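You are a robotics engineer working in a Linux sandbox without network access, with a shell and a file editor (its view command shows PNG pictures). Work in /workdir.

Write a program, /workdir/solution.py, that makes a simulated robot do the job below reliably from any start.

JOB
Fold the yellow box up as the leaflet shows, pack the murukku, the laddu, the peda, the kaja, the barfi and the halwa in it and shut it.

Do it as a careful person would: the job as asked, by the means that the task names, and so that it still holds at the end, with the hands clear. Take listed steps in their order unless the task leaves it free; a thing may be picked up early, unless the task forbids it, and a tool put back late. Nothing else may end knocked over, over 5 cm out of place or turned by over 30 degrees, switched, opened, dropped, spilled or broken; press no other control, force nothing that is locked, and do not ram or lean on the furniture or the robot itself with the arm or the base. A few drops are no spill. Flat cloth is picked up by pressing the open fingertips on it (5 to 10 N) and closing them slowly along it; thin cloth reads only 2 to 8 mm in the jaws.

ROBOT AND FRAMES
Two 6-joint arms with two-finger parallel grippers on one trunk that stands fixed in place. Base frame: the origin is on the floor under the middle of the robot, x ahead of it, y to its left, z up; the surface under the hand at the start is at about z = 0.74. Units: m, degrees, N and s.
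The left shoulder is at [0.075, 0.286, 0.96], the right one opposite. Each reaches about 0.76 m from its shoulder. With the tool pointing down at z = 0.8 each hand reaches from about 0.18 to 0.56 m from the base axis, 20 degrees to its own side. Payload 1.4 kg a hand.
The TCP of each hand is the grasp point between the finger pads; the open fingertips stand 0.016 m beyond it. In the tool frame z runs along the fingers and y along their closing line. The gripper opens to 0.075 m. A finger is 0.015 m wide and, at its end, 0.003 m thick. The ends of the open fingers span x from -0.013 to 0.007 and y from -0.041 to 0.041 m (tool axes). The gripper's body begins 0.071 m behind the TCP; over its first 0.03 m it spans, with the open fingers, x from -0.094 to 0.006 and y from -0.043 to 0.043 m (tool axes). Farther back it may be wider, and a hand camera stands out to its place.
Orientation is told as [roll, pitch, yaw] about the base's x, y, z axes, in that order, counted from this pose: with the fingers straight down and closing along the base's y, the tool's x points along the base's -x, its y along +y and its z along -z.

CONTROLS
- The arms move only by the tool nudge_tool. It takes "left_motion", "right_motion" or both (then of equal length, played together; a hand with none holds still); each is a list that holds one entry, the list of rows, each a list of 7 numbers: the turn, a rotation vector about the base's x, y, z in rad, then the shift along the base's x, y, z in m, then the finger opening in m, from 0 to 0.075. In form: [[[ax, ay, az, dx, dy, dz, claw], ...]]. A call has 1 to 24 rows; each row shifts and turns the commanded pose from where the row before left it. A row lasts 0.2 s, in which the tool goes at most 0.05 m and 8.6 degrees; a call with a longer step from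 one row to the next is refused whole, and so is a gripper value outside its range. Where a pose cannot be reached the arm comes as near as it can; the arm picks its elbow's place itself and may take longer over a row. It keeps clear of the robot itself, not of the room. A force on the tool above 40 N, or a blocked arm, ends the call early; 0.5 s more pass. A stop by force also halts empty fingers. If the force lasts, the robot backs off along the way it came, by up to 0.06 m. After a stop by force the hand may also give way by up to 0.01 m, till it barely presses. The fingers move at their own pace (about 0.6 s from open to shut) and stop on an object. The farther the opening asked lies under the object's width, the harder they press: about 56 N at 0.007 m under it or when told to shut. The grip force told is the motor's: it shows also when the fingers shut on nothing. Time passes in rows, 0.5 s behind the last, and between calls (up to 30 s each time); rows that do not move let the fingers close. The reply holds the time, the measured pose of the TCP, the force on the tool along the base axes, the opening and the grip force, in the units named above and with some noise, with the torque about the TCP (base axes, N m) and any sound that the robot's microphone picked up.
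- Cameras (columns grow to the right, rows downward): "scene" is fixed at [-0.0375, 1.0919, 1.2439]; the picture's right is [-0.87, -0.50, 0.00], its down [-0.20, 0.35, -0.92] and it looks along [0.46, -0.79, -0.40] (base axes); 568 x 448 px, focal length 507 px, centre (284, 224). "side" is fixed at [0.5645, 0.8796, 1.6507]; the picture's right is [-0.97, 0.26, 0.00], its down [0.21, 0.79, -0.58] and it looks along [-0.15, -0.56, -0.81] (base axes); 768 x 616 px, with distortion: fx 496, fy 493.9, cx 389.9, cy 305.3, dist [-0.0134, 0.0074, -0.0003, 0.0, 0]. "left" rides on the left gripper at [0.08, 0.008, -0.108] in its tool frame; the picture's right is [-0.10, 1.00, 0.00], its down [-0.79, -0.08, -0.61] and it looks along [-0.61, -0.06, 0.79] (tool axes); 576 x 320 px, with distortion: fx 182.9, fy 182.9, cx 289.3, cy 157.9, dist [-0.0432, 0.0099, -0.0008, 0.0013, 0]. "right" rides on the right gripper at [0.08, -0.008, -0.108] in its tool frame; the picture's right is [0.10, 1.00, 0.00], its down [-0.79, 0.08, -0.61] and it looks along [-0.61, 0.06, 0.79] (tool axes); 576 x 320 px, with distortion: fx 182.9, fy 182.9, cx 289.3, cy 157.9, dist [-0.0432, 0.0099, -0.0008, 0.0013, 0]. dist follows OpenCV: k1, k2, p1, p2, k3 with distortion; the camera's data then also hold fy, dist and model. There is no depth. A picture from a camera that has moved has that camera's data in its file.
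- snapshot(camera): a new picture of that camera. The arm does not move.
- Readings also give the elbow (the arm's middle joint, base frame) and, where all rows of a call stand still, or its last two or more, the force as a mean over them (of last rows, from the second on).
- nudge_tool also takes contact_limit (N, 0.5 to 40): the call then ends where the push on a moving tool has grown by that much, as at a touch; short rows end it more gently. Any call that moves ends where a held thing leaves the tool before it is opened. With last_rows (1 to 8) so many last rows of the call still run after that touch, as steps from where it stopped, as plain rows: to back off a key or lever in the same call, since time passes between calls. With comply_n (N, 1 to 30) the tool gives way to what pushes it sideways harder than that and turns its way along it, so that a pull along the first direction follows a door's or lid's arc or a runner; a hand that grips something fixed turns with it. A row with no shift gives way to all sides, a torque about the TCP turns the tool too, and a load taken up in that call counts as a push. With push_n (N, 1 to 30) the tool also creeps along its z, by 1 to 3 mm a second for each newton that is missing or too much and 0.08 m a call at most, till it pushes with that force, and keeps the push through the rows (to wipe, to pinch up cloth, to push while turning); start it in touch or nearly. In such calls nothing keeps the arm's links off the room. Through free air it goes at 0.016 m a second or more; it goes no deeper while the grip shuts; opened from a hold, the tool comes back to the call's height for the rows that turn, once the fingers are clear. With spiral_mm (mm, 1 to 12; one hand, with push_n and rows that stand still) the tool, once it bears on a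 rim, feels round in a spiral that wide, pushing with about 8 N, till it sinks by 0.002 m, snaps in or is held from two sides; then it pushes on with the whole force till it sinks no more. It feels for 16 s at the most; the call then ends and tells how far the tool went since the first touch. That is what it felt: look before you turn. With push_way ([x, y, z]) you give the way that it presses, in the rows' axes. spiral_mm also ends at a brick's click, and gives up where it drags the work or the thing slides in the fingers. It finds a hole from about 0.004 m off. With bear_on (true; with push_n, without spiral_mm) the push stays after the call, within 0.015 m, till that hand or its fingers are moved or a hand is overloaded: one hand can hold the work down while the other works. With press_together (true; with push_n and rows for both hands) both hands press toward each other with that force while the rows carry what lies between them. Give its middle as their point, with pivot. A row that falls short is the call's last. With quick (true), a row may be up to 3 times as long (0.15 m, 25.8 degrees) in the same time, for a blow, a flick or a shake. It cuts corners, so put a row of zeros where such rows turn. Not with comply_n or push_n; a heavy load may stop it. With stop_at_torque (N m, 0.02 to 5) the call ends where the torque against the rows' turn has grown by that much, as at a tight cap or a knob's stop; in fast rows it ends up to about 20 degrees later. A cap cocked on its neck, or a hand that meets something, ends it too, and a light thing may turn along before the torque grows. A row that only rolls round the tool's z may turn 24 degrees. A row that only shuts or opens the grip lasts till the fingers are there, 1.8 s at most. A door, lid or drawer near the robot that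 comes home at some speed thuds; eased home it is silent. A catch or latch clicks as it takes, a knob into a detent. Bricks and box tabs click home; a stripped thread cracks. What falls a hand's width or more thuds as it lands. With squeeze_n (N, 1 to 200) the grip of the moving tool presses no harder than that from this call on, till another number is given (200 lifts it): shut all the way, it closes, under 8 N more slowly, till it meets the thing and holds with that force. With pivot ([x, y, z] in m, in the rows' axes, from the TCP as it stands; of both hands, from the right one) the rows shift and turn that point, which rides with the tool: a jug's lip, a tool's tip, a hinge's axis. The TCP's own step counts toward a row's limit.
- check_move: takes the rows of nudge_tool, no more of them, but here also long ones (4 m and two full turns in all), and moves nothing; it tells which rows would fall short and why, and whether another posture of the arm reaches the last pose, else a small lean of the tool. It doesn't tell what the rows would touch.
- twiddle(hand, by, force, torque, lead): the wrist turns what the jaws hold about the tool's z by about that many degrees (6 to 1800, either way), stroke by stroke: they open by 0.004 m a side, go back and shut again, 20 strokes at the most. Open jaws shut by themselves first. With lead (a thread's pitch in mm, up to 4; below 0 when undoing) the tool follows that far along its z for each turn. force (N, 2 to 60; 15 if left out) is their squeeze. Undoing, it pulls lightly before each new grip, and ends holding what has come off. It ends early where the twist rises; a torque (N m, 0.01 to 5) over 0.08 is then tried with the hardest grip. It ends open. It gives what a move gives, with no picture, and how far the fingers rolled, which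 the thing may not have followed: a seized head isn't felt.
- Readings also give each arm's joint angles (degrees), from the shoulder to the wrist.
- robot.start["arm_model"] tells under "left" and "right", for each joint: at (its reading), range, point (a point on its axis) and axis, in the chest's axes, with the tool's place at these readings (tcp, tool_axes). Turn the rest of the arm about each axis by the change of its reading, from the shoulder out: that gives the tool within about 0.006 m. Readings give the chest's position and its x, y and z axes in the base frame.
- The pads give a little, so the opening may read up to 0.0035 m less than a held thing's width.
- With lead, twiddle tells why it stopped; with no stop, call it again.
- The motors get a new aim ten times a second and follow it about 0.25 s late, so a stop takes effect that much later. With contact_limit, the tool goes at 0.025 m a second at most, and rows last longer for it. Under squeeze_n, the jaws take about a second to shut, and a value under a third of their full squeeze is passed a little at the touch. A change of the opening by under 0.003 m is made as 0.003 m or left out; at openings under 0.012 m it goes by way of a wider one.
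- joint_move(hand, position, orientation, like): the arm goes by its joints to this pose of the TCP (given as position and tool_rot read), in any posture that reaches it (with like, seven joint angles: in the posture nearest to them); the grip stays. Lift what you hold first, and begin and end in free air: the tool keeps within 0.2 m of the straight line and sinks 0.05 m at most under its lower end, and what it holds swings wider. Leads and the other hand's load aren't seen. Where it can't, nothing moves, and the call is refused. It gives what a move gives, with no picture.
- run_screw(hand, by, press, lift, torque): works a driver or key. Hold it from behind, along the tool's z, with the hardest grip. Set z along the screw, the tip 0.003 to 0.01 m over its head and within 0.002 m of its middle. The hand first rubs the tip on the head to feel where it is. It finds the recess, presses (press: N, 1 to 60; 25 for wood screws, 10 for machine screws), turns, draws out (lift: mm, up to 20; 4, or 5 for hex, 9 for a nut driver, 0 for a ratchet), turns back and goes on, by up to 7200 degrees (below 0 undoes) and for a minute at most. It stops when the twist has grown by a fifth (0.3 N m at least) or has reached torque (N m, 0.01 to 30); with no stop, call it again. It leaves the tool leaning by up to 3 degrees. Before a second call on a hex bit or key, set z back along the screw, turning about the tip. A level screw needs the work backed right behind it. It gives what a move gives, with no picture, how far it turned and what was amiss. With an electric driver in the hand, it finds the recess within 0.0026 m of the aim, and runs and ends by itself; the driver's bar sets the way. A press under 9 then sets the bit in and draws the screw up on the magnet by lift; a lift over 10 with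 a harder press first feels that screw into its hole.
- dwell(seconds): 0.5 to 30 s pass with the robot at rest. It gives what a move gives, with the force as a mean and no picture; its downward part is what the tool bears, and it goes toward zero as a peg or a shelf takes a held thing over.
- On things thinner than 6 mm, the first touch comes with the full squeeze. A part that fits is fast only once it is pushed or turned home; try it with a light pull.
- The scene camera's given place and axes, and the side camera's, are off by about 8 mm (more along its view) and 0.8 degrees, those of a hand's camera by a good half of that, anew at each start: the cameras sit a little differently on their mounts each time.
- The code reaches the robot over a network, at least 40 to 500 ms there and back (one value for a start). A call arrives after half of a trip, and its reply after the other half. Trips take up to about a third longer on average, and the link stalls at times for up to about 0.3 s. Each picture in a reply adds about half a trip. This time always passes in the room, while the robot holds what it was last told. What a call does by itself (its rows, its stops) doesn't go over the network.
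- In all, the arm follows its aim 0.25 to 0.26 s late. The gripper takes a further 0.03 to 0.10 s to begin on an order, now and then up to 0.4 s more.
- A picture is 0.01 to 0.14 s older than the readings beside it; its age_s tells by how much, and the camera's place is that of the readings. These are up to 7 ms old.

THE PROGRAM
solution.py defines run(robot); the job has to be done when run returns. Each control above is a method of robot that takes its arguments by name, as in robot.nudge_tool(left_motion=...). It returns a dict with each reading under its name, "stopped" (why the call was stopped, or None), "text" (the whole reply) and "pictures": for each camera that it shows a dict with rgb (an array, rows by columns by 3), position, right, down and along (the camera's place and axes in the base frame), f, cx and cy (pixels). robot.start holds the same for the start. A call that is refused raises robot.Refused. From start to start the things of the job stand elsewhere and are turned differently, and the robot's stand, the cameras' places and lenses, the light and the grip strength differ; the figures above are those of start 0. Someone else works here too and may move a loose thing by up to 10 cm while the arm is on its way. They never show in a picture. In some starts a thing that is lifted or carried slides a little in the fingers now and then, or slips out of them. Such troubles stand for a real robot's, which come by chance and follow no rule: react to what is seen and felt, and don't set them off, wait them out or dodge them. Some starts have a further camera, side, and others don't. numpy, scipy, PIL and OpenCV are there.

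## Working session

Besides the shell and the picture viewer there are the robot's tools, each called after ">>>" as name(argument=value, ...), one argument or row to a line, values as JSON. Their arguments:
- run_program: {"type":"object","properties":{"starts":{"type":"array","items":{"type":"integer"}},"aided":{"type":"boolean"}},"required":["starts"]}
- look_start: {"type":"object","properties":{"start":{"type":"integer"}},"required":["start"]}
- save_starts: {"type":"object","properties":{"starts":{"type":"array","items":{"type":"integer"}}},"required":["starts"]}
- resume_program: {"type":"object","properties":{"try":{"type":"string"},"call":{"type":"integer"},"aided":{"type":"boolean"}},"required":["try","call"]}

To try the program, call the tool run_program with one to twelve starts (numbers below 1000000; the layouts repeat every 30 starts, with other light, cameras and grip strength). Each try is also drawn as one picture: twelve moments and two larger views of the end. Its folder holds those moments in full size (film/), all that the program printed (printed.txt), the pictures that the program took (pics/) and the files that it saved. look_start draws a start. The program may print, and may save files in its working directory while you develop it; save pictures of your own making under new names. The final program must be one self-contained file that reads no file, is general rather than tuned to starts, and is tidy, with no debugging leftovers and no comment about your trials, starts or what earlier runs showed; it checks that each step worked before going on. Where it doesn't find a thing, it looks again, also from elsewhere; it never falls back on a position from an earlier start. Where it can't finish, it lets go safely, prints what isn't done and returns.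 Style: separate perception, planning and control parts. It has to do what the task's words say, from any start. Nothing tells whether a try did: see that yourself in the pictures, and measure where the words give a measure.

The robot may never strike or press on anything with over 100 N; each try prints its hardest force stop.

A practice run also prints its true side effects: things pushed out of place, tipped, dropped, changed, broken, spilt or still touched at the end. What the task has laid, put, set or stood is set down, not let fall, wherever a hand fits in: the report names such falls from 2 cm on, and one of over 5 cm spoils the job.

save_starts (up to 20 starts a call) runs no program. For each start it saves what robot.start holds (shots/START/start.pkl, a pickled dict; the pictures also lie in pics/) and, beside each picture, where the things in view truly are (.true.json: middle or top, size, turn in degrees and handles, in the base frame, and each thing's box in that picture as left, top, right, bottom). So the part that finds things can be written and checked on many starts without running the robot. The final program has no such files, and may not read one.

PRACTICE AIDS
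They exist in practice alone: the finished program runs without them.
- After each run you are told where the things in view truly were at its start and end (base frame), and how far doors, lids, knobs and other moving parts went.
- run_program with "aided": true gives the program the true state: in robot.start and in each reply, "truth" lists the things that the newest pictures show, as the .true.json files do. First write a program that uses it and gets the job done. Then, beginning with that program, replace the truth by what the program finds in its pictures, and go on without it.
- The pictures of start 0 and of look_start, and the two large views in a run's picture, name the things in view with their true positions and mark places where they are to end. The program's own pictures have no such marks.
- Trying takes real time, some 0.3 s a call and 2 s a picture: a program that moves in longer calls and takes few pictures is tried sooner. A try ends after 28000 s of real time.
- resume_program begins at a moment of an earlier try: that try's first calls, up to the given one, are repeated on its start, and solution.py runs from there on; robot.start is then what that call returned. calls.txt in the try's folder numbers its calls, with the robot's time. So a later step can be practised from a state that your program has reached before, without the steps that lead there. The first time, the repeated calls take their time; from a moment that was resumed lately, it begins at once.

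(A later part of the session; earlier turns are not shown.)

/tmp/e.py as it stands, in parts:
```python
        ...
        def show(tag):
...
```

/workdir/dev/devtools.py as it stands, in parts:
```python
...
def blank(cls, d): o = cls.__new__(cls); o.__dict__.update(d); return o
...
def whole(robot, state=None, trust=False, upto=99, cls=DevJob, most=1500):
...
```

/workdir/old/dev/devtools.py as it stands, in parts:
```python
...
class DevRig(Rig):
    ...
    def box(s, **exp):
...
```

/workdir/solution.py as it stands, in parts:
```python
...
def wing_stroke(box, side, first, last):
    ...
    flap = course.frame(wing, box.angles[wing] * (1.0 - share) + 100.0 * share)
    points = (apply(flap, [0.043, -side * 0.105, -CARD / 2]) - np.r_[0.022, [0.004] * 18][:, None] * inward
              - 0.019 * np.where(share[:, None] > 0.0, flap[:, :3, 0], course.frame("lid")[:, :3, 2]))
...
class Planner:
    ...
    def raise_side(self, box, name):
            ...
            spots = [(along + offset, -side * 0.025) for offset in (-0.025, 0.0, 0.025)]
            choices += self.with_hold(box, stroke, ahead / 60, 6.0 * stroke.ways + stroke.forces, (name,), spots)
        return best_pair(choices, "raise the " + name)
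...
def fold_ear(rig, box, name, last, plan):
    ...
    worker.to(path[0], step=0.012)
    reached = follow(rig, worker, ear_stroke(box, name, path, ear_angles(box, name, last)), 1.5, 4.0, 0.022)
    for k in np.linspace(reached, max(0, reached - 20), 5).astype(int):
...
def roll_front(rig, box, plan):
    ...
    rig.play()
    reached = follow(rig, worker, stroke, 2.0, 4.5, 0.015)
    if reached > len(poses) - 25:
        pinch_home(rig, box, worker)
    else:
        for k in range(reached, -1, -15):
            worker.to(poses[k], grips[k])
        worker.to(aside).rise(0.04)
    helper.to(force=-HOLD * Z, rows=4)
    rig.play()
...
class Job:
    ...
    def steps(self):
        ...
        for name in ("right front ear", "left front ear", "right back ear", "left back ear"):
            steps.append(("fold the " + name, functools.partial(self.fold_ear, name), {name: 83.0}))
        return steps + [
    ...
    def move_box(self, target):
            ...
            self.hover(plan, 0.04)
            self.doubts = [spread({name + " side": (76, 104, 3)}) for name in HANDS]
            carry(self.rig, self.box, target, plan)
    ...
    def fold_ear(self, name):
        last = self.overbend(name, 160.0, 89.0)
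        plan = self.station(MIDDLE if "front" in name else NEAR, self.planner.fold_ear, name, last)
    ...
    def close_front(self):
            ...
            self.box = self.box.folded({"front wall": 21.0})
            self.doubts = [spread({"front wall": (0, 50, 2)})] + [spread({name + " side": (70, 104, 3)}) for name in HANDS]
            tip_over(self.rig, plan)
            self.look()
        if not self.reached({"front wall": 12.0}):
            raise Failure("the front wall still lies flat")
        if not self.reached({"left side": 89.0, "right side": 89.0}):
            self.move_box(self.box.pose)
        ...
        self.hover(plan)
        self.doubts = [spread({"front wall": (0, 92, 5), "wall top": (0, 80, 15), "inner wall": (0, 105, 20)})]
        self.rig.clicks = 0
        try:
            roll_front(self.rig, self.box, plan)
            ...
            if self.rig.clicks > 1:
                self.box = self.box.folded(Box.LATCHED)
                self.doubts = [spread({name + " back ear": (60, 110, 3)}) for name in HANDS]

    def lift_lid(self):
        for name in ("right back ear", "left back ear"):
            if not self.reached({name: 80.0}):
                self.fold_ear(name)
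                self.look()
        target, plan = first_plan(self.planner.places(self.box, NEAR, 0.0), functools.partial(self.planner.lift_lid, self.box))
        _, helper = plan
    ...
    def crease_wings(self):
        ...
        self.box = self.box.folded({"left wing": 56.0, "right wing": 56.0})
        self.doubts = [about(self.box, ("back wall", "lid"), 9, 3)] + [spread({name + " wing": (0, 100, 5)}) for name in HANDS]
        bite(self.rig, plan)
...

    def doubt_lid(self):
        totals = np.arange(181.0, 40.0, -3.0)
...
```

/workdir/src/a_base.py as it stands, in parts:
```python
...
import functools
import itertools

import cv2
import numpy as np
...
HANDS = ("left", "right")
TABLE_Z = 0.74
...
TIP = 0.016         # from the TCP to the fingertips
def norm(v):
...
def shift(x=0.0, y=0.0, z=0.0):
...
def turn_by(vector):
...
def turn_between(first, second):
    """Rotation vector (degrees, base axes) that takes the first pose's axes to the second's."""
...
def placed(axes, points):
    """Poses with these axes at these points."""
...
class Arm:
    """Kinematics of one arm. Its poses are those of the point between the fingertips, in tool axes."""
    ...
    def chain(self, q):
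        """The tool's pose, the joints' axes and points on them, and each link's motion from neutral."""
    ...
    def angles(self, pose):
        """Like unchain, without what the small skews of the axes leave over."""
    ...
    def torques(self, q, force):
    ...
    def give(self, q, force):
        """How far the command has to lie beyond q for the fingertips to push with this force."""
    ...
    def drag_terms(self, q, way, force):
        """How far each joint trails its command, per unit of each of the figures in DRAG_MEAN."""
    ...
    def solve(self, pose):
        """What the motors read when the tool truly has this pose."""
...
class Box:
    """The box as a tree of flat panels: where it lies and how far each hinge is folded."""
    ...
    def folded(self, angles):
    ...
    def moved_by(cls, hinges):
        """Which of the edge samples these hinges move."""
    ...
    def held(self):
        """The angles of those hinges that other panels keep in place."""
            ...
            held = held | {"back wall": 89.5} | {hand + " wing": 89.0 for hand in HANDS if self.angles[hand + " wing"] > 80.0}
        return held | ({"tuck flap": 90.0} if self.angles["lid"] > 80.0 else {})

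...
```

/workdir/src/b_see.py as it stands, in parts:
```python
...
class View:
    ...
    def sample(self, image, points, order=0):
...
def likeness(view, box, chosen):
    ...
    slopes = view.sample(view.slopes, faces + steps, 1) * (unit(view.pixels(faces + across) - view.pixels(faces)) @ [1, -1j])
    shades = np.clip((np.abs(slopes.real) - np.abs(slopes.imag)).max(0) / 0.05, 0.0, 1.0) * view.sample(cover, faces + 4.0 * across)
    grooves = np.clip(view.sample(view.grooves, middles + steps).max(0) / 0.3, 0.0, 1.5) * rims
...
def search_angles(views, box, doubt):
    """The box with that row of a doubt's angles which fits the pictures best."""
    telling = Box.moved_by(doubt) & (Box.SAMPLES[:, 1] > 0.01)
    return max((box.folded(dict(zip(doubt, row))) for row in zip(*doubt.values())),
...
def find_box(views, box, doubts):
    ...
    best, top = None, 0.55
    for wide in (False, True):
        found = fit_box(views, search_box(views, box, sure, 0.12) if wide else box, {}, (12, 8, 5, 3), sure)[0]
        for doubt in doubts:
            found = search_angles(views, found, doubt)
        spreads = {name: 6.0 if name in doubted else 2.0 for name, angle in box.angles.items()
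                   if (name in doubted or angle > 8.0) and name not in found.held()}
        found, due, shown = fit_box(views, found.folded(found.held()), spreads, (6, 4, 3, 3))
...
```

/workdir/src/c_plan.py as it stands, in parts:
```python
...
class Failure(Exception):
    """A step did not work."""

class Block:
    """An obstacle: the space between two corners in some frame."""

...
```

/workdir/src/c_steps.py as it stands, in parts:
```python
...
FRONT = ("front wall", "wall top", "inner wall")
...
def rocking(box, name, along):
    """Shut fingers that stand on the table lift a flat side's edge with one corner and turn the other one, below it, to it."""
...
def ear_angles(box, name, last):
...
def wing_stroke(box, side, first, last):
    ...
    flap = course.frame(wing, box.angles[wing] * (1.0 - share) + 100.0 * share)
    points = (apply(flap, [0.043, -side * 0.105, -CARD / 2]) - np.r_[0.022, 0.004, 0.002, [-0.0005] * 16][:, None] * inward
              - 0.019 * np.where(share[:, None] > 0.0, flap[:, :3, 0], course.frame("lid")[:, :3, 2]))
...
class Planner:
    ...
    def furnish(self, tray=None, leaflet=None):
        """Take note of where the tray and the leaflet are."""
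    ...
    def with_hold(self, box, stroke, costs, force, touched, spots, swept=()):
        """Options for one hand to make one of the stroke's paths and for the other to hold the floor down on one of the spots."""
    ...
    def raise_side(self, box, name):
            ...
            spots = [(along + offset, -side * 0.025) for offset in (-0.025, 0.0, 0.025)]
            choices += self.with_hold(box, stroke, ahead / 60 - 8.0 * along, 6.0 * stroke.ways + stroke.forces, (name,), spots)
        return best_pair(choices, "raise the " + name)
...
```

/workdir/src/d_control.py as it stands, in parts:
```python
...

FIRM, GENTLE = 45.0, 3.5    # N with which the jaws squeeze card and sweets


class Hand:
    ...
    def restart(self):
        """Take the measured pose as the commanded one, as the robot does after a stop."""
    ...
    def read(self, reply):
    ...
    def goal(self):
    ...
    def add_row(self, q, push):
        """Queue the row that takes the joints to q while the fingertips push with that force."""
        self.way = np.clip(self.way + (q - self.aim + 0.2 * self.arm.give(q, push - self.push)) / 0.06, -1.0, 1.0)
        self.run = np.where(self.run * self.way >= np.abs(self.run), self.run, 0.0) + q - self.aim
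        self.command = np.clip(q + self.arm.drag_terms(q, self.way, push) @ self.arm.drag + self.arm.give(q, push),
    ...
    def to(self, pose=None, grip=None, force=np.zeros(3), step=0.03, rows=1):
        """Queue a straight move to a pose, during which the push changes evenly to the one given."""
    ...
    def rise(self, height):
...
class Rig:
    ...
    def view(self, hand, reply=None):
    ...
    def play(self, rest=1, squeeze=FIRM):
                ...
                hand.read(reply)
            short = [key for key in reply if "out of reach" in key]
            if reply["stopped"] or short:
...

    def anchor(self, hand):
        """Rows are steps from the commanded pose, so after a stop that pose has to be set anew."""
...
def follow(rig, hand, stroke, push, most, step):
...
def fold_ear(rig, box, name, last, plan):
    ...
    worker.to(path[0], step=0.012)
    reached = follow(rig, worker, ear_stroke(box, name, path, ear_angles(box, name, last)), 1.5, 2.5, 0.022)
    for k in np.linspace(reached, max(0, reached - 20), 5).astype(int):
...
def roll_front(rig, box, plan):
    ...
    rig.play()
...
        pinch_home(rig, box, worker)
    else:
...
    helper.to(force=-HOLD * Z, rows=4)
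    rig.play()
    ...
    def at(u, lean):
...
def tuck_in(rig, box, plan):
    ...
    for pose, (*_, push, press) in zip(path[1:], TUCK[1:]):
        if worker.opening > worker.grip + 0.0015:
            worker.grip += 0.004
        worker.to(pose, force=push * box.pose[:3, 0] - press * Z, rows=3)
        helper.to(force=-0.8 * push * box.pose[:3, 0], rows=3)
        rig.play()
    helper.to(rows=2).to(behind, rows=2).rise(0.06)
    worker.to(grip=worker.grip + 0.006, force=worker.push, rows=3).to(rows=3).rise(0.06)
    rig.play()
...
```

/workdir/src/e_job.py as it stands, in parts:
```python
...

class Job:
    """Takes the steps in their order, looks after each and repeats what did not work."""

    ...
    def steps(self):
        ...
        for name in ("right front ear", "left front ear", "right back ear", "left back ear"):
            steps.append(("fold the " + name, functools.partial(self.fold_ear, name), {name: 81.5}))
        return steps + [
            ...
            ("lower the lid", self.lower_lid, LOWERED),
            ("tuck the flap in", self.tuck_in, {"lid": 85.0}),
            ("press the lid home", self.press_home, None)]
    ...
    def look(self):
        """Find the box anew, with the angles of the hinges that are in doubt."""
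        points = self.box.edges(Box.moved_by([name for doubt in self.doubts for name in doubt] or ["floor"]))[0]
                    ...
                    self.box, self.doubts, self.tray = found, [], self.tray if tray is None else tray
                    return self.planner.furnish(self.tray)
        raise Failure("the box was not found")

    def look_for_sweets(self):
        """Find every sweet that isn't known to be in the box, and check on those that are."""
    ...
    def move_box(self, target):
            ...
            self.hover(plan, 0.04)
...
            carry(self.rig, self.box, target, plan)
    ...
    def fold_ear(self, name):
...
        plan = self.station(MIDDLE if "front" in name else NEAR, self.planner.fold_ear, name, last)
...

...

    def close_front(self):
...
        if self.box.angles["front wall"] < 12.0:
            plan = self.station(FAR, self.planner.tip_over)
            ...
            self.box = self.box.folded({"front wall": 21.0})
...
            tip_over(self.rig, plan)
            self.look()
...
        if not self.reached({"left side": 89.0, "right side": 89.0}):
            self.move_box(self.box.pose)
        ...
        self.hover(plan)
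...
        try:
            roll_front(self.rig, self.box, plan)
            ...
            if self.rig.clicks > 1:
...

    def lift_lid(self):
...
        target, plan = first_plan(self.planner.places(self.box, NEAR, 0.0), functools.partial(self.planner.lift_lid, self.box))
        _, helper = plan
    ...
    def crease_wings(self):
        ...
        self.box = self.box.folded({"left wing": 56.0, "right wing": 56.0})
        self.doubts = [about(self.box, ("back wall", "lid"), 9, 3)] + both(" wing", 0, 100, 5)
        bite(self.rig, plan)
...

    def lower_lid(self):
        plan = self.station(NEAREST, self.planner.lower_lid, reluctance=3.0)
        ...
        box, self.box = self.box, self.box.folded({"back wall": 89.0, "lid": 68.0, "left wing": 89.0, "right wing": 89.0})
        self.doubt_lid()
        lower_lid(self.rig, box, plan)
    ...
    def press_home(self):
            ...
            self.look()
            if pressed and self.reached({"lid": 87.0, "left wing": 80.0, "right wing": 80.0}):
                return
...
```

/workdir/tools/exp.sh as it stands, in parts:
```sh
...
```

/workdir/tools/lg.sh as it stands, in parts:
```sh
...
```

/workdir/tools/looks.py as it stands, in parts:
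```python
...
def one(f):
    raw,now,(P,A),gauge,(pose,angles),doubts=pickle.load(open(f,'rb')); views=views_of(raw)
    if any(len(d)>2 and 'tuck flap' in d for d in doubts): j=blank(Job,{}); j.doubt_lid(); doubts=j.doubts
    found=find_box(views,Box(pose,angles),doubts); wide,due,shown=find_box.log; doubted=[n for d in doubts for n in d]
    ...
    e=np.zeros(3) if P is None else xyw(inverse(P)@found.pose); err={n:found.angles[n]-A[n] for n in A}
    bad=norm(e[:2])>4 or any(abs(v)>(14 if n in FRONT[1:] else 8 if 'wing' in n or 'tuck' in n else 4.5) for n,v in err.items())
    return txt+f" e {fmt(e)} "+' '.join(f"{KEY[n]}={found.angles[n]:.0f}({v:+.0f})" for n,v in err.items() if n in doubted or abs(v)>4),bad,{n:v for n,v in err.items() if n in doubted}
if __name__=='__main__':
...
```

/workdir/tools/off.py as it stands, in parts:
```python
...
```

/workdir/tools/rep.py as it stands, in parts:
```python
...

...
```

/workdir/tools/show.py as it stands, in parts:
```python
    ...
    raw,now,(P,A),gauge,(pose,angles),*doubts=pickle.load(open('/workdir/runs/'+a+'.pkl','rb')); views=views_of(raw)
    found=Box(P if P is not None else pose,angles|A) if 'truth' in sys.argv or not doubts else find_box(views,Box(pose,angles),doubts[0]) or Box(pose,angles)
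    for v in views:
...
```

```bash
cd /workdir; python3 - <<'E'
exec(open('/workdir/tools/rep.py').read())
# wings deeper
rep(S,'np.r_[0.022, [0.004] * 18][:, None] * inward','np.r_[0.022, 0.004, 0.002, [-0.0005] * 16][:, None] * inward')
# side: prefer the middle
rep(S,'self.with_hold(box, stroke, ahead / 60, 6.0','self.with_hold(box, stroke, ahead / 60 - 8.0 * along, 6.0')
# roll
rep(D,'''    reached = follow(rig, worker, stroke, 2.0, 4.5, 0.015)
    if reached > len(poses) - 25:
        pinch_home(rig, box, worker)
    else:
        for k in range(reached, -1, -15):
            worker.to(poses[k], grips[k])
        worker.to(aside).rise(0.04)
''','''    if follow(rig, worker, stroke, 2.0, 8.0, 0.015) > len(poses) - 25:
        pinch_home(rig, box, worker)
    else:
        worker.to(rows=2).rise(TABLE_Z + 0.13 - worker.goal()[2, 3])
''')
rep(D,'ear_angles(box, name, last)), 1.5, 4.0, 0.022)','ear_angles(box, name, last)), 1.5, 2.5, 0.022)')
rep(J,'last = self.overbend(name, 160.0, 89.0)','last = self.overbend(name, 162.0, 85.0)')
rep(J,'{name: 83.0}))','{name: 81.5}))')
rep(J,'''    def close_front(self):
        if self.box.angles["front wall"] < 12.0:''','''    def mend_ears(self, end):
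        for name in (f"{hand} {end} ear" for hand in HANDS):
            self.achieve(functools.partial(self.fold_ear, name), {name: 79.0})

    def close_front(self):
        self.mend_ears("front")
        if self.box.angles["front wall"] < 12.0:''')
rep(J,'''            self.doubts = [spread({"front wall": (0, 50, 2)})] + [spread({name + " side": (70, 104, 3)}) for name in HANDS]
''','''            self.doubts = [spread({"front wall": (0, 50, 2)}), *both(" side", 70, 104, 3), *both(" front ear", 45, 112, 3)]
''')
rep(J,'''        if not self.reached({"front wall": 12.0}):
            raise Failure("the front wall still lies flat")
''','''        if not self.reached({"front wall": 12.0, "left front ear": 74.0, "right front ear": 74.0}):
            raise Failure("the front wall still lies flat, or an ear has come undone")
''')
rep(J,'''        self.doubts = [spread({"front wall": (0, 92, 5), "wall top": (0, 80, 15), "inner wall": (0, 105, 20)})]
        self.rig.clicks = 0
''','''        self.doubts, self.rig.clicks = [FRONT_DOUBT, *both(" back ear", 60, 110, 3)], 0
''')
rep(J,'''                self.box = self.box.folded(Box.LATCHED)
                self.doubts = [spread({name + " back ear": (60, 110, 3)}) for name in HANDS]
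''','''                self.box, self.doubts = self.box.folded(Box.LATCHED), self.doubts[1:]
''')
rep(J,'''        for name in ("right back ear", "left back ear"):
            if not self.reached({name: 80.0}):
                self.fold_ear(name)
                self.look()
''','''        self.mend_ears("back")
''')
rep(J,'self.doubts = [spread({name + " side": (76, 104, 3)}) for name in HANDS]','self.doubts = both(" side", 76, 104, 3)')
rep(J,'[spread({name + " wing": (0, 100, 5)}) for name in HANDS]','both(" wing", 0, 100, 5)')
cut(J,'    def doubt_lid(self):','    def lower_lid(self):','')
s=open(J).read().replace('self.doubt_lid()','self.doubts = lid_doubts()').replace('FRONT_DOUBT','front_doubt()'); open(J,'w').write(s)
rep(J,'''class Job:
''','''def both(hinge, *span):
    return [spread({hand + hinge: span}) for hand in HANDS]


def front_doubt():
    """The front wall is latched, or it has sprung back from somewhere on its way."""
    stages = [(0, 0), (15, 0), (30, 2), (45, 4), (50, 15), (52, 32), (55, 50)]
    rows = [[Box.LATCHED[name] for name in FRONT]] + [(wall, *stage) for wall in range(5, 66, 4) for stage in stages]
    return dict(zip(FRONT, np.transpose(rows)))


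def lid_doubts():
    """The lid is down with its flap tucked in, or anywhere with its flap out. Each wing is inside the box or not."""
    totals, tucked = np.r_[182.0:166.0:-3.0, 176.0:18.0:-3.0], np.arange(59) < 6
    wall, wing = np.interp(totals, (19.0, 55.0, 95.0, 135.0), (5.0, 37.0, 65.0, 89.5)), np.where(totals > 135.0, 89.0, 56.0)
    flap = np.where(tucked, np.interp(totals, (168.0, 180.0), (97.0, 90.0)), np.interp(totals, (173.0, 176.0), (63.0, 45.0)))
    return ([{"back wall": wall, "lid": totals - wall, "tuck flap": flap, "left wing": wing, "right wing": wing}]
            + [{hand + " wing": (89.0, 56.0, 40.0, 20.0, 0.0)} for hand in HANDS])


class Job:
''')
rep(J,'("tuck the flap in", self.tuck_in, {"lid": 85.0})','("tuck the flap in", self.tuck_in, {"lid": 77.0, "tuck flap": 85.0})')
rep(J,'{"lid": 87.0, "left wing": 80.0, "right wing": 80.0}','{"lid": 87.0, "tuck flap": 80.0, "left wing": 80.0, "right wing": 80.0}')
rep(A,'''return held | ({"tuck flap": 90.0} if self.angles["lid"] > 80.0 else {})''','''return held | ({"tuck flap": 92.0} if self.angles["lid"] > 76.0 and self.angles["tuck flap"] > 85.0 else {})''')
s=open('/workdir/tools/looks.py').read()
s=s.replace("j=blank(Job,{}); j.doubt_lid(); doubts=j.doubts","doubts=lid_doubts()\n    if any('wall top' in d for d in doubts): doubts=[front_doubt()]")
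open('/workdir/tools/looks.py','w').write(s)
E
cat > /tmp/lag.py <<'E'
exec(open('/workdir/tools/off.py').read())
job,rig=load('066_start10/state43.pkl'); hand=rig.hands[1]
pose=rocking(job.box,'right side',-0.015)[2]; q=hand.arm.solve(pose)
for F in ([0,13,-5],[0,13,-2.5],[0,12.7,2.3],[0,11.7,2.2]):
    F=job.box.pose[:3,:3]@F; c=q+hand.arm.give(q,F); m=norm((hand.arm.pose(c)-hand.arm.pose(q))[:3,3])
    c=c+hand.arm.drag_terms(q,np.sign(c-q),F)@hand.arm.drag; q2=q+Arm.SAG*hand.arm.torques(q,F)
    a=hand.arm.chain(q2)[0]@shift(z=-TIP); b=hand.arm.chain(c)[0]@shift(z=-TIP)
    print(F,f'measure {m*1000:.0f} lag {norm((a-b)[:3,3])*1000:.0f}mm {norm(turn_between(a,b)):.1f}deg')
E
python3 /tmp/lag.py; python3 tools/show.py 066_start5/look0495 066_start3/look0498;  V=1 python3 tools/looks.py 066_start5/look0495 066_start3/look0498
```

```text
[-0.9 13.  -5. ] measure 80 lag 91mm 17.5deg
[-0.9 13.  -2.5] measure 90 lag 123mm 22.3deg
[-0.9 12.7  2.3] measure 109 lag 147mm 25.6deg
[-0.8 11.7  2.2] measure 101 lag 138mm 24.0degTraceback (most recent call last):
  File "<stdin>", line 55, in <module>
FileNotFoundError: [Errno 2] No such file or directory: 'e_job.py'
multiprocessing.pool.RemoteTraceback: 
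"""
Traceback (most recent call last):
  File "/workdir/tools/looks.py", line 7, in one
    if any(len(d)>2 and 'tuck flap' in d for d in doubts): j=blank(Job,{}); j.doubt_lid(); doubts=j.doubts
                                                                            ^^^^^^^^^^^
AttributeError: 'Job' object has no attribute 'doubt_lid'
"""

The above exception was the direct cause of the following exception:

Traceback (most recent call last):
  File "/workdir/tools/looks.py", line 18, in <module>
    with mp.Pool(2) as pool: R=pool.map(one,fs)
                               ~~~~~~~~^^^^^^^^
AttributeError: 'Job' object has no attribute 'doubt_lid'
```

View /workdir/view/a.png

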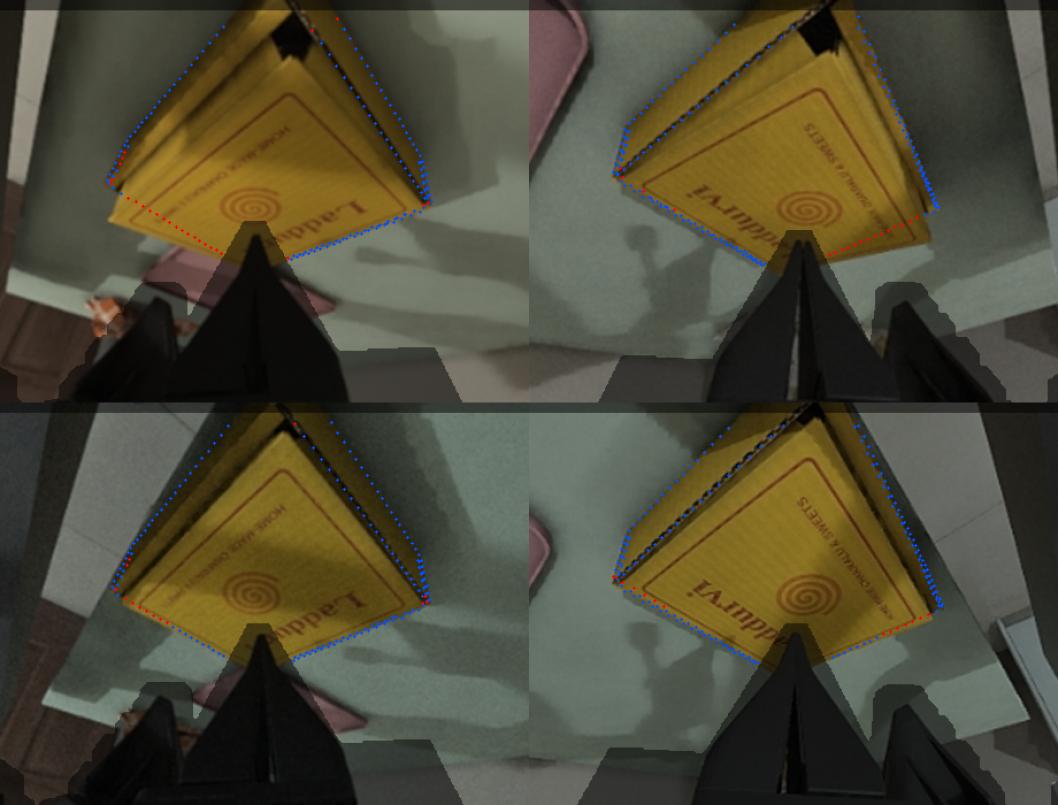

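```bash
cd /workdir; cat tools/rep.py; python3 - <<'E'
exec(open('/workdir/tools/rep.py').read())
P='/workdir/src/e_job.py'
s=open(P).read().replace('self.doubt_lid()','self.doubts = lid_doubts()').replace('FRONT_DOUBT','front_doubt()'); open(P,'w').write(s)
rep(J,'''class Job:
''','''def both(hinge, *span):
    return [spread({hand + hinge: span}) for hand in HANDS]


def front_doubt():
    """The front wall is latched, or it has sprung back from somewhere on its way."""
    stages = [(0, 0), (15, 0), (30, 2), (45, 4), (50, 15), (52, 32), (55, 50)]
    rows = [[Box.LATCHED[name] for name in FRONT]] + [(wall, *stage) for wall in range(5, 66, 4) for stage in stages]
    return dict(zip(FRONT, np.transpose(rows)))


def lid_doubts():
    """The lid is down with its flap tucked in, or anywhere with its flap out. Each wing is inside the box or not."""
    totals = np.r_[182.0:166.0:-3.0, 176.0:18.0:-3.0]
    wall, wing = np.interp(totals, (19.0, 55.0, 95.0, 135.0), (5.0, 37.0, 65.0, 89.5)), np.where(totals > 135.0, 89.0, 56.0)
    flap = np.r_[[92.0] * 6, np.interp(totals[6:], (173.0, 176.0), (63.0, 45.0))]
    return ([{"back wall": wall, "lid": totals - wall, "tuck flap": flap, "left wing": wing, "right wing": wing}]
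            + [{hand + " wing": (89.0, 56.0, 40.0, 20.0, 0.0)} for hand in HANDS])


class Job:
''')
rep(J,'("tuck the flap in", self.tuck_in, {"lid": 85.0})','("tuck the flap in", self.tuck_in, {"lid": 76.0, "tuck flap": 85.0})')
rep(J,'{"lid": 87.0, "left wing": 80.0, "right wing": 80.0}','{"lid": 87.0, "tuck flap": 80.0, "left wing": 80.0, "right wing": 80.0}')
rep(A,'''return held | ({"tuck flap": 90.0} if self.angles["lid"] > 80.0 else {})''','''return held | ({"tuck flap": 92.0} if self.angles["lid"] > 76.0 and self.angles["tuck flap"] > 85.0 else {})''')
s=open('/workdir/tools/looks.py').read()
s=s.replace("j=blank(Job,{}); j.doubt_lid(); doubts=j.doubts","doubts=lid_doubts()\n    if any('wall top' in d for d in doubts): doubts=[front_doubt()]")
s=s.replace("for n,v in err.items())\n","for n,v in err.items() if n in doubted)\n",1)
open('/workdir/tools/looks.py','w').write(s)
rep(B,'telling = Box.moved_by(doubt) & (Box.SAMPLES[:, 1] > 0.01)','telling = Box.moved_by(doubt) & Box.moved_by(("left side", "right side", "tuck flap")) & (Box.SAMPLES[:, 1] > 0.01)')
rep(B,"shades = np.clip((np.abs(slopes.real) - np.abs(slopes.imag)).max(0) / 0.05, 0.0, 1.0) * view.sample(cover, faces + 4.0 * across)",
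      "shades = np.interp((np.abs(slopes.real) - np.abs(slopes.imag)).max(0), (0.0, 0.05), (-0.3, 0.7))\n    shades *= view.sample(cover * view.seen, faces + 4.0 * across)")
rep(D,'''FIRM, GENTLE = 45.0, 3.5    # N with which the jaws squeeze card and sweets
''','''FIRM, GENTLE = 45.0, 3.5    # N with which the jaws squeeze card and sweets
LEAD = 0.1                  # how far a push may put the command beyond the fingertips before the arm counts as blocked
''')
rep(D,'''push with that force."""
''','''push with that force."""
        push = push * LEAD / max(LEAD, norm((self.arm.pose(q + self.arm.give(q, push)) - self.arm.pose(q))[:3, 3]))
''')
cut(D,'            short = [key for key in reply','    def anchor(self','''            short = "".join(reply[key] for key in reply if "out of reach" in key)
            if reply["stopped"] or short:
                self.recover(dict(zip(moving, table[:, first:])), reply["stopped"], short)
                raise Failure(f"the move was stopped: {reply['stopped'] or short}")

    def recover(self, rows, stopped, short):
        """A stop makes the measured poses the commanded ones; a row that falls short leaves the later ones unplayed."""
        settled, last = self.robot.dwell(seconds=1.0), max(map(int, re.findall(r"row (\\d+)", short)), default=24)
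        for hand in self.hands:
            sent = hand.sent
            hand.read(settled)
            hand.restart()
            if not stopped:
                for row in rows.get(hand, [])[last:][::-1]:
                    sent = placed(turn_by(-np.degrees(row[:3])) @ sent, sent[:3, 3] - row[3:6])
                hand.sent = sent

''')
rep(A,'import itertools\n','import itertools\nimport re\n')
E
grep -n "def placed" -A8 src/a_base.py; grep -n "def turn_between" -A4 src/a_base.py; time python3 tools/looks.py 066 065_start0 | cut -c1-170; R=066 tools/lg.sh 5 478 496 170
```

```text
def rep(f,a,b,n=1):
    f='/workdir/src/'+f if '/' not in f else '/workdir/'+f
    s=open(f).read(); assert s.count(a)>=1,('missing',a[:60]); assert n==0 or s.count(a)==n,('count',s.count(a),a[:60]); open(f,'w').write(s.replace(a,b))
A,B,C,S,D,J='a_base.py','b_see.py','c_plan.py','c_steps.py','d_control.py','e_job.py'

def cut(f, start, end, new=''):
    """replace from the text `start` up to (not including) `end`"""
    p='/workdir/src/'+f; s=open(p).read(); a=s.index(start); b=s.index(end,a+1) if end else len(s); open(p,'w').write(s[:a]+new+s[b:])
81:def placed(axes, points):
82-    """Poses with these axes at these points."""
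83-    poses = axes + 0.0 * np.asarray(points)[..., :1, None]
84-    poses[..., :3, 3] = points
85-    return poses
86-
87-
88-def grid(*values):
89-    return [np.array(column, float) for column in zip(*itertools.product(*values))]
65:def turn_between(first, second):
66-    """Rotation vector (degrees, base axes) that takes the first pose's axes to the second's."""
67-    return Rotation.from_matrix(second[:3, :3] @ first[:3, :3].T).as_rotvec(degrees=True)
68-
69-
066_start11/look0572 260/316 e -1,0,0 l=87(-7) lw=89(+1) rw=89(+1)
066_start12/look0637 wide 238/443 NONE
066_start12/look0642 189/329 e 2,-1,0 ls=89(-3) rs=101(+9) rbe=84(-8)
066_start13/look0339 349/358 e -3,1,0 lbe=84(-4) rbe=79(-6)
066_start15/look0629 344/353 e -2,0,0 rbe=76(-5)
066_start15/look0801 wide 181/303 e 5,1,0 rbe=87(-5)
066_start15/look0805 wide 108/325 NONE
066_start8/look0380 wide 27/359 NONE
066_start8/look0384 wide 34/372 NONE
066_start8/look0388 wide 96/315 NONE
065_start0/look0478 302/329 e 1,0,0 l=54(+1) lw=61(-29) rw=64(-26)
065_start0/look0500 348/358 e 1,0,-1 l=70(+1) lw=71(-19) rw=69(-20)
065_start0/look0523 395/445 e 5,0,0 l=89(-2) tf=92(+3) rfe=85(-5)
320 looks 13 bad; fw -0.3/0.3 wt +3.1/3.1 iw -0.1/1.3 bw -1.0/1.0 l +0.4/0.6 tf -0.6/1.3 ls -1.3/1.3 lfe -0.4/0.7 lbe -0.3/0.8 lw -0.7/1.0 rs -0.3/0.5 rfe -0.5/0.7 rbe -0
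#479 tuck_in r 102,0,30 e 3,-1,0 F 2,2,-1 | 331,108,-6 rs=91
#480 tuck_in l -60,40,139 e 1,2,0 F 1,1,2 g36 r 102,0,30 e 3,-1,0 F 3,2,-1
#481 tuck_in l -68,40,109 e -2,7,0 F -1,1,3 g36 r 102,0,30 e 3,-1,0 F 3,3,0 | tf=64
#482 tuck_in l -60,40,99 e -1,7,0 F -2,0,3 g36 r 102,0,30 e 1,-1,0 F 3,-1,1 | 332,107,-6 l=69 tf=84
#483 tuck_in l -50,40,94 e -1,7,2 F -5,2,2 g36 r 102,0,30 e 2,0,0 F 3,-1,1 | lw=89 tf=109
#484 tuck_in l -52,40,83 e -3,6,-3 F -3,1,5 g37 r 102,0,30 e 0,0,0 F 4,-1,0 | tf=107
#486 STOP tuck_in the move was stopped: stopped in row 4 (left hand): the held thing left the tool; the commanded pose is now the measured one | tf=104
#486 FAIL the move was stopped: stopped in row 4 (left hand): the held thing left the tool; the commanded pose is now the measured
#487 retreat l -56,45,73 e -1,0,-1 F 0,-1,0 g56 r 101,0,30 e 1,0,0 F 2,0,-1 | 331,107,-6 tf=96
#488 retreat l -81,44,127 e 1,0,-1 F 1,0,-1 g56 | l=79
#489 retreat r 93,-25,84 e -1,3,2 F 2,3,-2 | 329,107,-7
#492 bring l -44,51,143 e 1,0,1 F -2,1,0 | lw=88 rw=88
#493 bring r -30,-59,143 e 1,1,-1 F 1,2,0 | rs=90
#495 LOOK 417/501 325,106,-7 e -4,-1,0 bw=90 l=79(+0) tf=90(-6) lw=89(+1) rw=89(+1)
PLAN tuck the flap in l2:0.51 r24:0.90 gap 51
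real	2m18.195s
user	4m6.742s
sys	0m1.213s
```

```bash
cd /workdir; python3 - <<'E'
exec(open('/workdir/tools/rep.py').read())
rep(C,'''class Block:
''','''class Slip(Failure):
    """A move ended because something slid between the fingers."""


class Block:
''')
rep(D,'''                raise Failure(f"the move was stopped: {reply['stopped'] or short}")''','''                raise (Slip if "left the tool" in str(reply["stopped"]) else Failure)(reply["stopped"] or short)''')
rep(D,'''        if worker.opening > worker.grip + 0.0015:
            worker.grip += 0.004
''','')
rep(D,'''        helper.to(force=-0.8 * push * box.pose[:3, 0], rows=3)
        rig.play()
''','''        helper.to(force=-0.8 * push * box.pose[:3, 0], rows=3)
        with contextlib.suppress(Slip):     # the flap is meant to slide
            rig.play()
''')
rep(D,'worker.to(pose, force=push * box.pose[:3, 0] - press * Z, rows=3)\n        helper.to(force','worker.to(pose, force=push * box.pose[:3, 0] - press * Z, rows=3)\n        helper.to(stop, force')
s=open('/workdir/tools/show.py').read()
s=s.replace("    found=Box(P","    if doubts and any(len(d)>2 and 'tuck flap' in d for d in doubts[0]): doubts=[lid_doubts()]\n    found=Box(P")
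open('/workdir/tools/show.py','w').write(s)
E
python3 tools/show.py 066_start15/look0801 066_start15/look0805 066_start12/look0637
```

```text
(no output)
```

View /workdir/view/a.png

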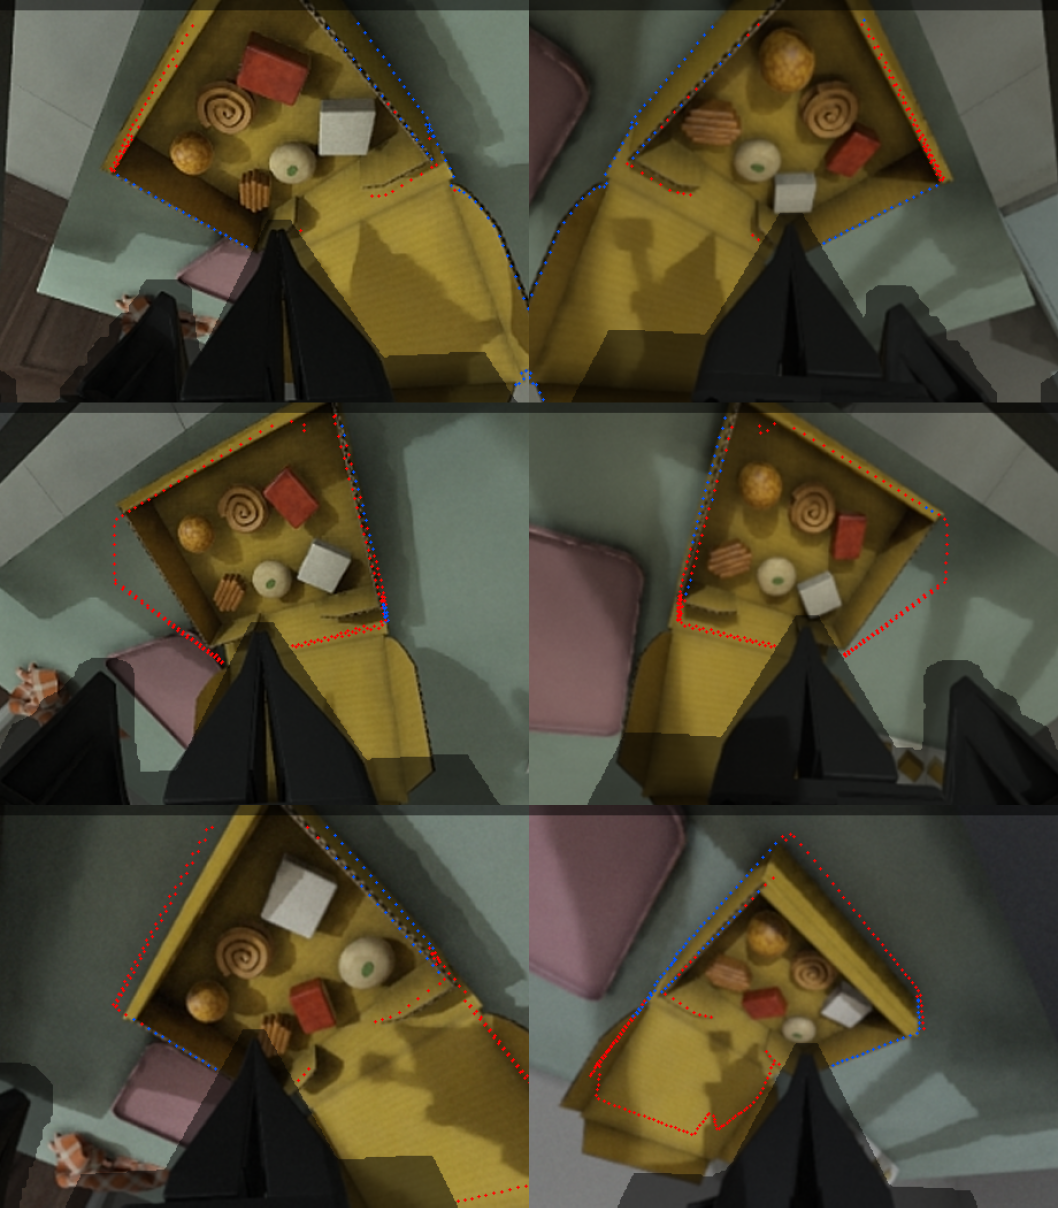

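```bash
cd /workdir; python3 - <<'E'
exec(open('/workdir/tools/rep.py').read())
rep(B,'    for wide in (False, True):\n','    for wide in (False, False, True, True)[::1 if doubts else 2]:\n')
rep(B,'''            found = search_angles(views, found, doubt)
''','''            found = search_angles(views, found, doubt)
        box = found.at(box.pose)
''')
E
V=1 python3 tools/looks.py 066_start15/look08 066_start12/look06 066_start4/look06 | cut -c1-150
```

```text
066_start15/look0801 283/298 e -3,1,0 rbe=87(-5)
066_start15/look0805 265/327 e -4,-1,0 tf=63(+1) lw=52(-5) rw=56(+0)
066_start15/look0814 263/291 e -1,1,0 
066_start15/look0823 243/255 e -3,0,0 l=20(-0) tf=63(+1) lbe=84(-5) lw=56(-1) rbe=87(-4) rw=55(-0)
066_start15/look0832 222/234 e -2,0,0 l=20(-0) tf=63(+0) lbe=84(-5) lw=56(-1) rw=55(-0)
066_start15/look0841 255/276 e -3,0,0 l=20(-0) tf=62(-0) lbe=84(-5) lw=56(-1) rw=55(-1)
066_start12/look0606 287/303 e -2,0,0 lbe=87(-5) lw=55(-1) rbe=85(-7)
066_start12/look0616 254/409 e 1,-1,0 ls=90(-1) lbe=87(-5) rs=92(+0)
066_start12/look0627 252/376 e -2,0,0 lbe=87(-5)
066_start12/look0637 wide 238/443 NONE
066_start12/look0642 189/329 e 2,-1,0 ls=89(-3) rs=101(+9) rbe=84(-8)
066_start12/look0653 276/441 e 1,0,0 lbe=87(-5)
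066_start12/look0671 343/380 e 0,0,0 lbe=87(-4) rbe=85(-7)
066_start4/look0602 299/401 e -3,-1,0 rbe=91(-5)
066_start4/look0620 348/381 e -1,0,0 
066_start4/look0629 290/344 e -2,-1,0 
16 looks 2 bad; l -0.4/0.4 tf +0.5/0.5 ls -2.0/2.0 lw -1.2/1.2 rs +4.9/4.9 rw -0.3/0.3
```

```bash
cd /workdir; python3 - <<'E'
exec(open('/workdir/tools/rep.py').read())
rep(J,'''                    return self.planner.furnish(self.tray)
        raise Failure("the box was not found")''','''                    return self.planner.furnish(self.tray)
            settled = {"left side", "right side"}.union(self.box.held(), *self.doubts)
            self.doubts = self.doubts + [about(self.box, [name], 40, 4) for name, angle in self.box.angles.items() if abs(angle) > 8.0 and name not in settled]
        raise Failure("the box was not found")''')
rep(J,'"""Find the box anew, with the angles of the hinges that are in doubt."""','"""Find the box anew, with the hinges that are in doubt. If that fails, doubt more of them and look from elsewhere."""')
E
(python3 tools/dry.py 6 > /tmp/d6.txt 2>&1 & python3 tools/dry.py 10 > /tmp/d10.txt 2>&1; wait); tail -32 /tmp/d6.txt | cut -c1-120; tail -32 /tmp/d10.txt | cut -c1-120; tools/exp.sh <<'E'
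def run(robot): whole(robot, most=1100, trust=True)
E
```

```text
6 calls 356 t 796 cpu 72 365,188,0 420,172,0 365,172,0 460,172,0 340,136,0
10 calls 357 t 805 cpu 62 365,256,0 420,244,0 365,244,0 445,228,10 340,204,0
```

```bash
cd /workdir; tail -5 solution.py; wc -l solution.py src/*.py; ls runs | tail -5
```

```text
        except Exception: spy.say('CRASH', traceback.format_exc()[-700:]); print('CRASH', task); return job
        if spy.n > most: break
    with contextlib.suppress(Failure): rig.bring({h: h.parked() for h in rig.hands}, job.planner.blocks(job.box))
    return job
def run(robot): whole(robot, most=1100, trust=True)
  2280 solution.py
   344 src/a_base.py
   345 src/b_see.py
   233 src/c_plan.py
   406 src/c_steps.py
   479 src/d_control.py
   359 src/e_job.py
  4446 total
066_start4
066_start5
066_start6
066_start7
066_start8
```

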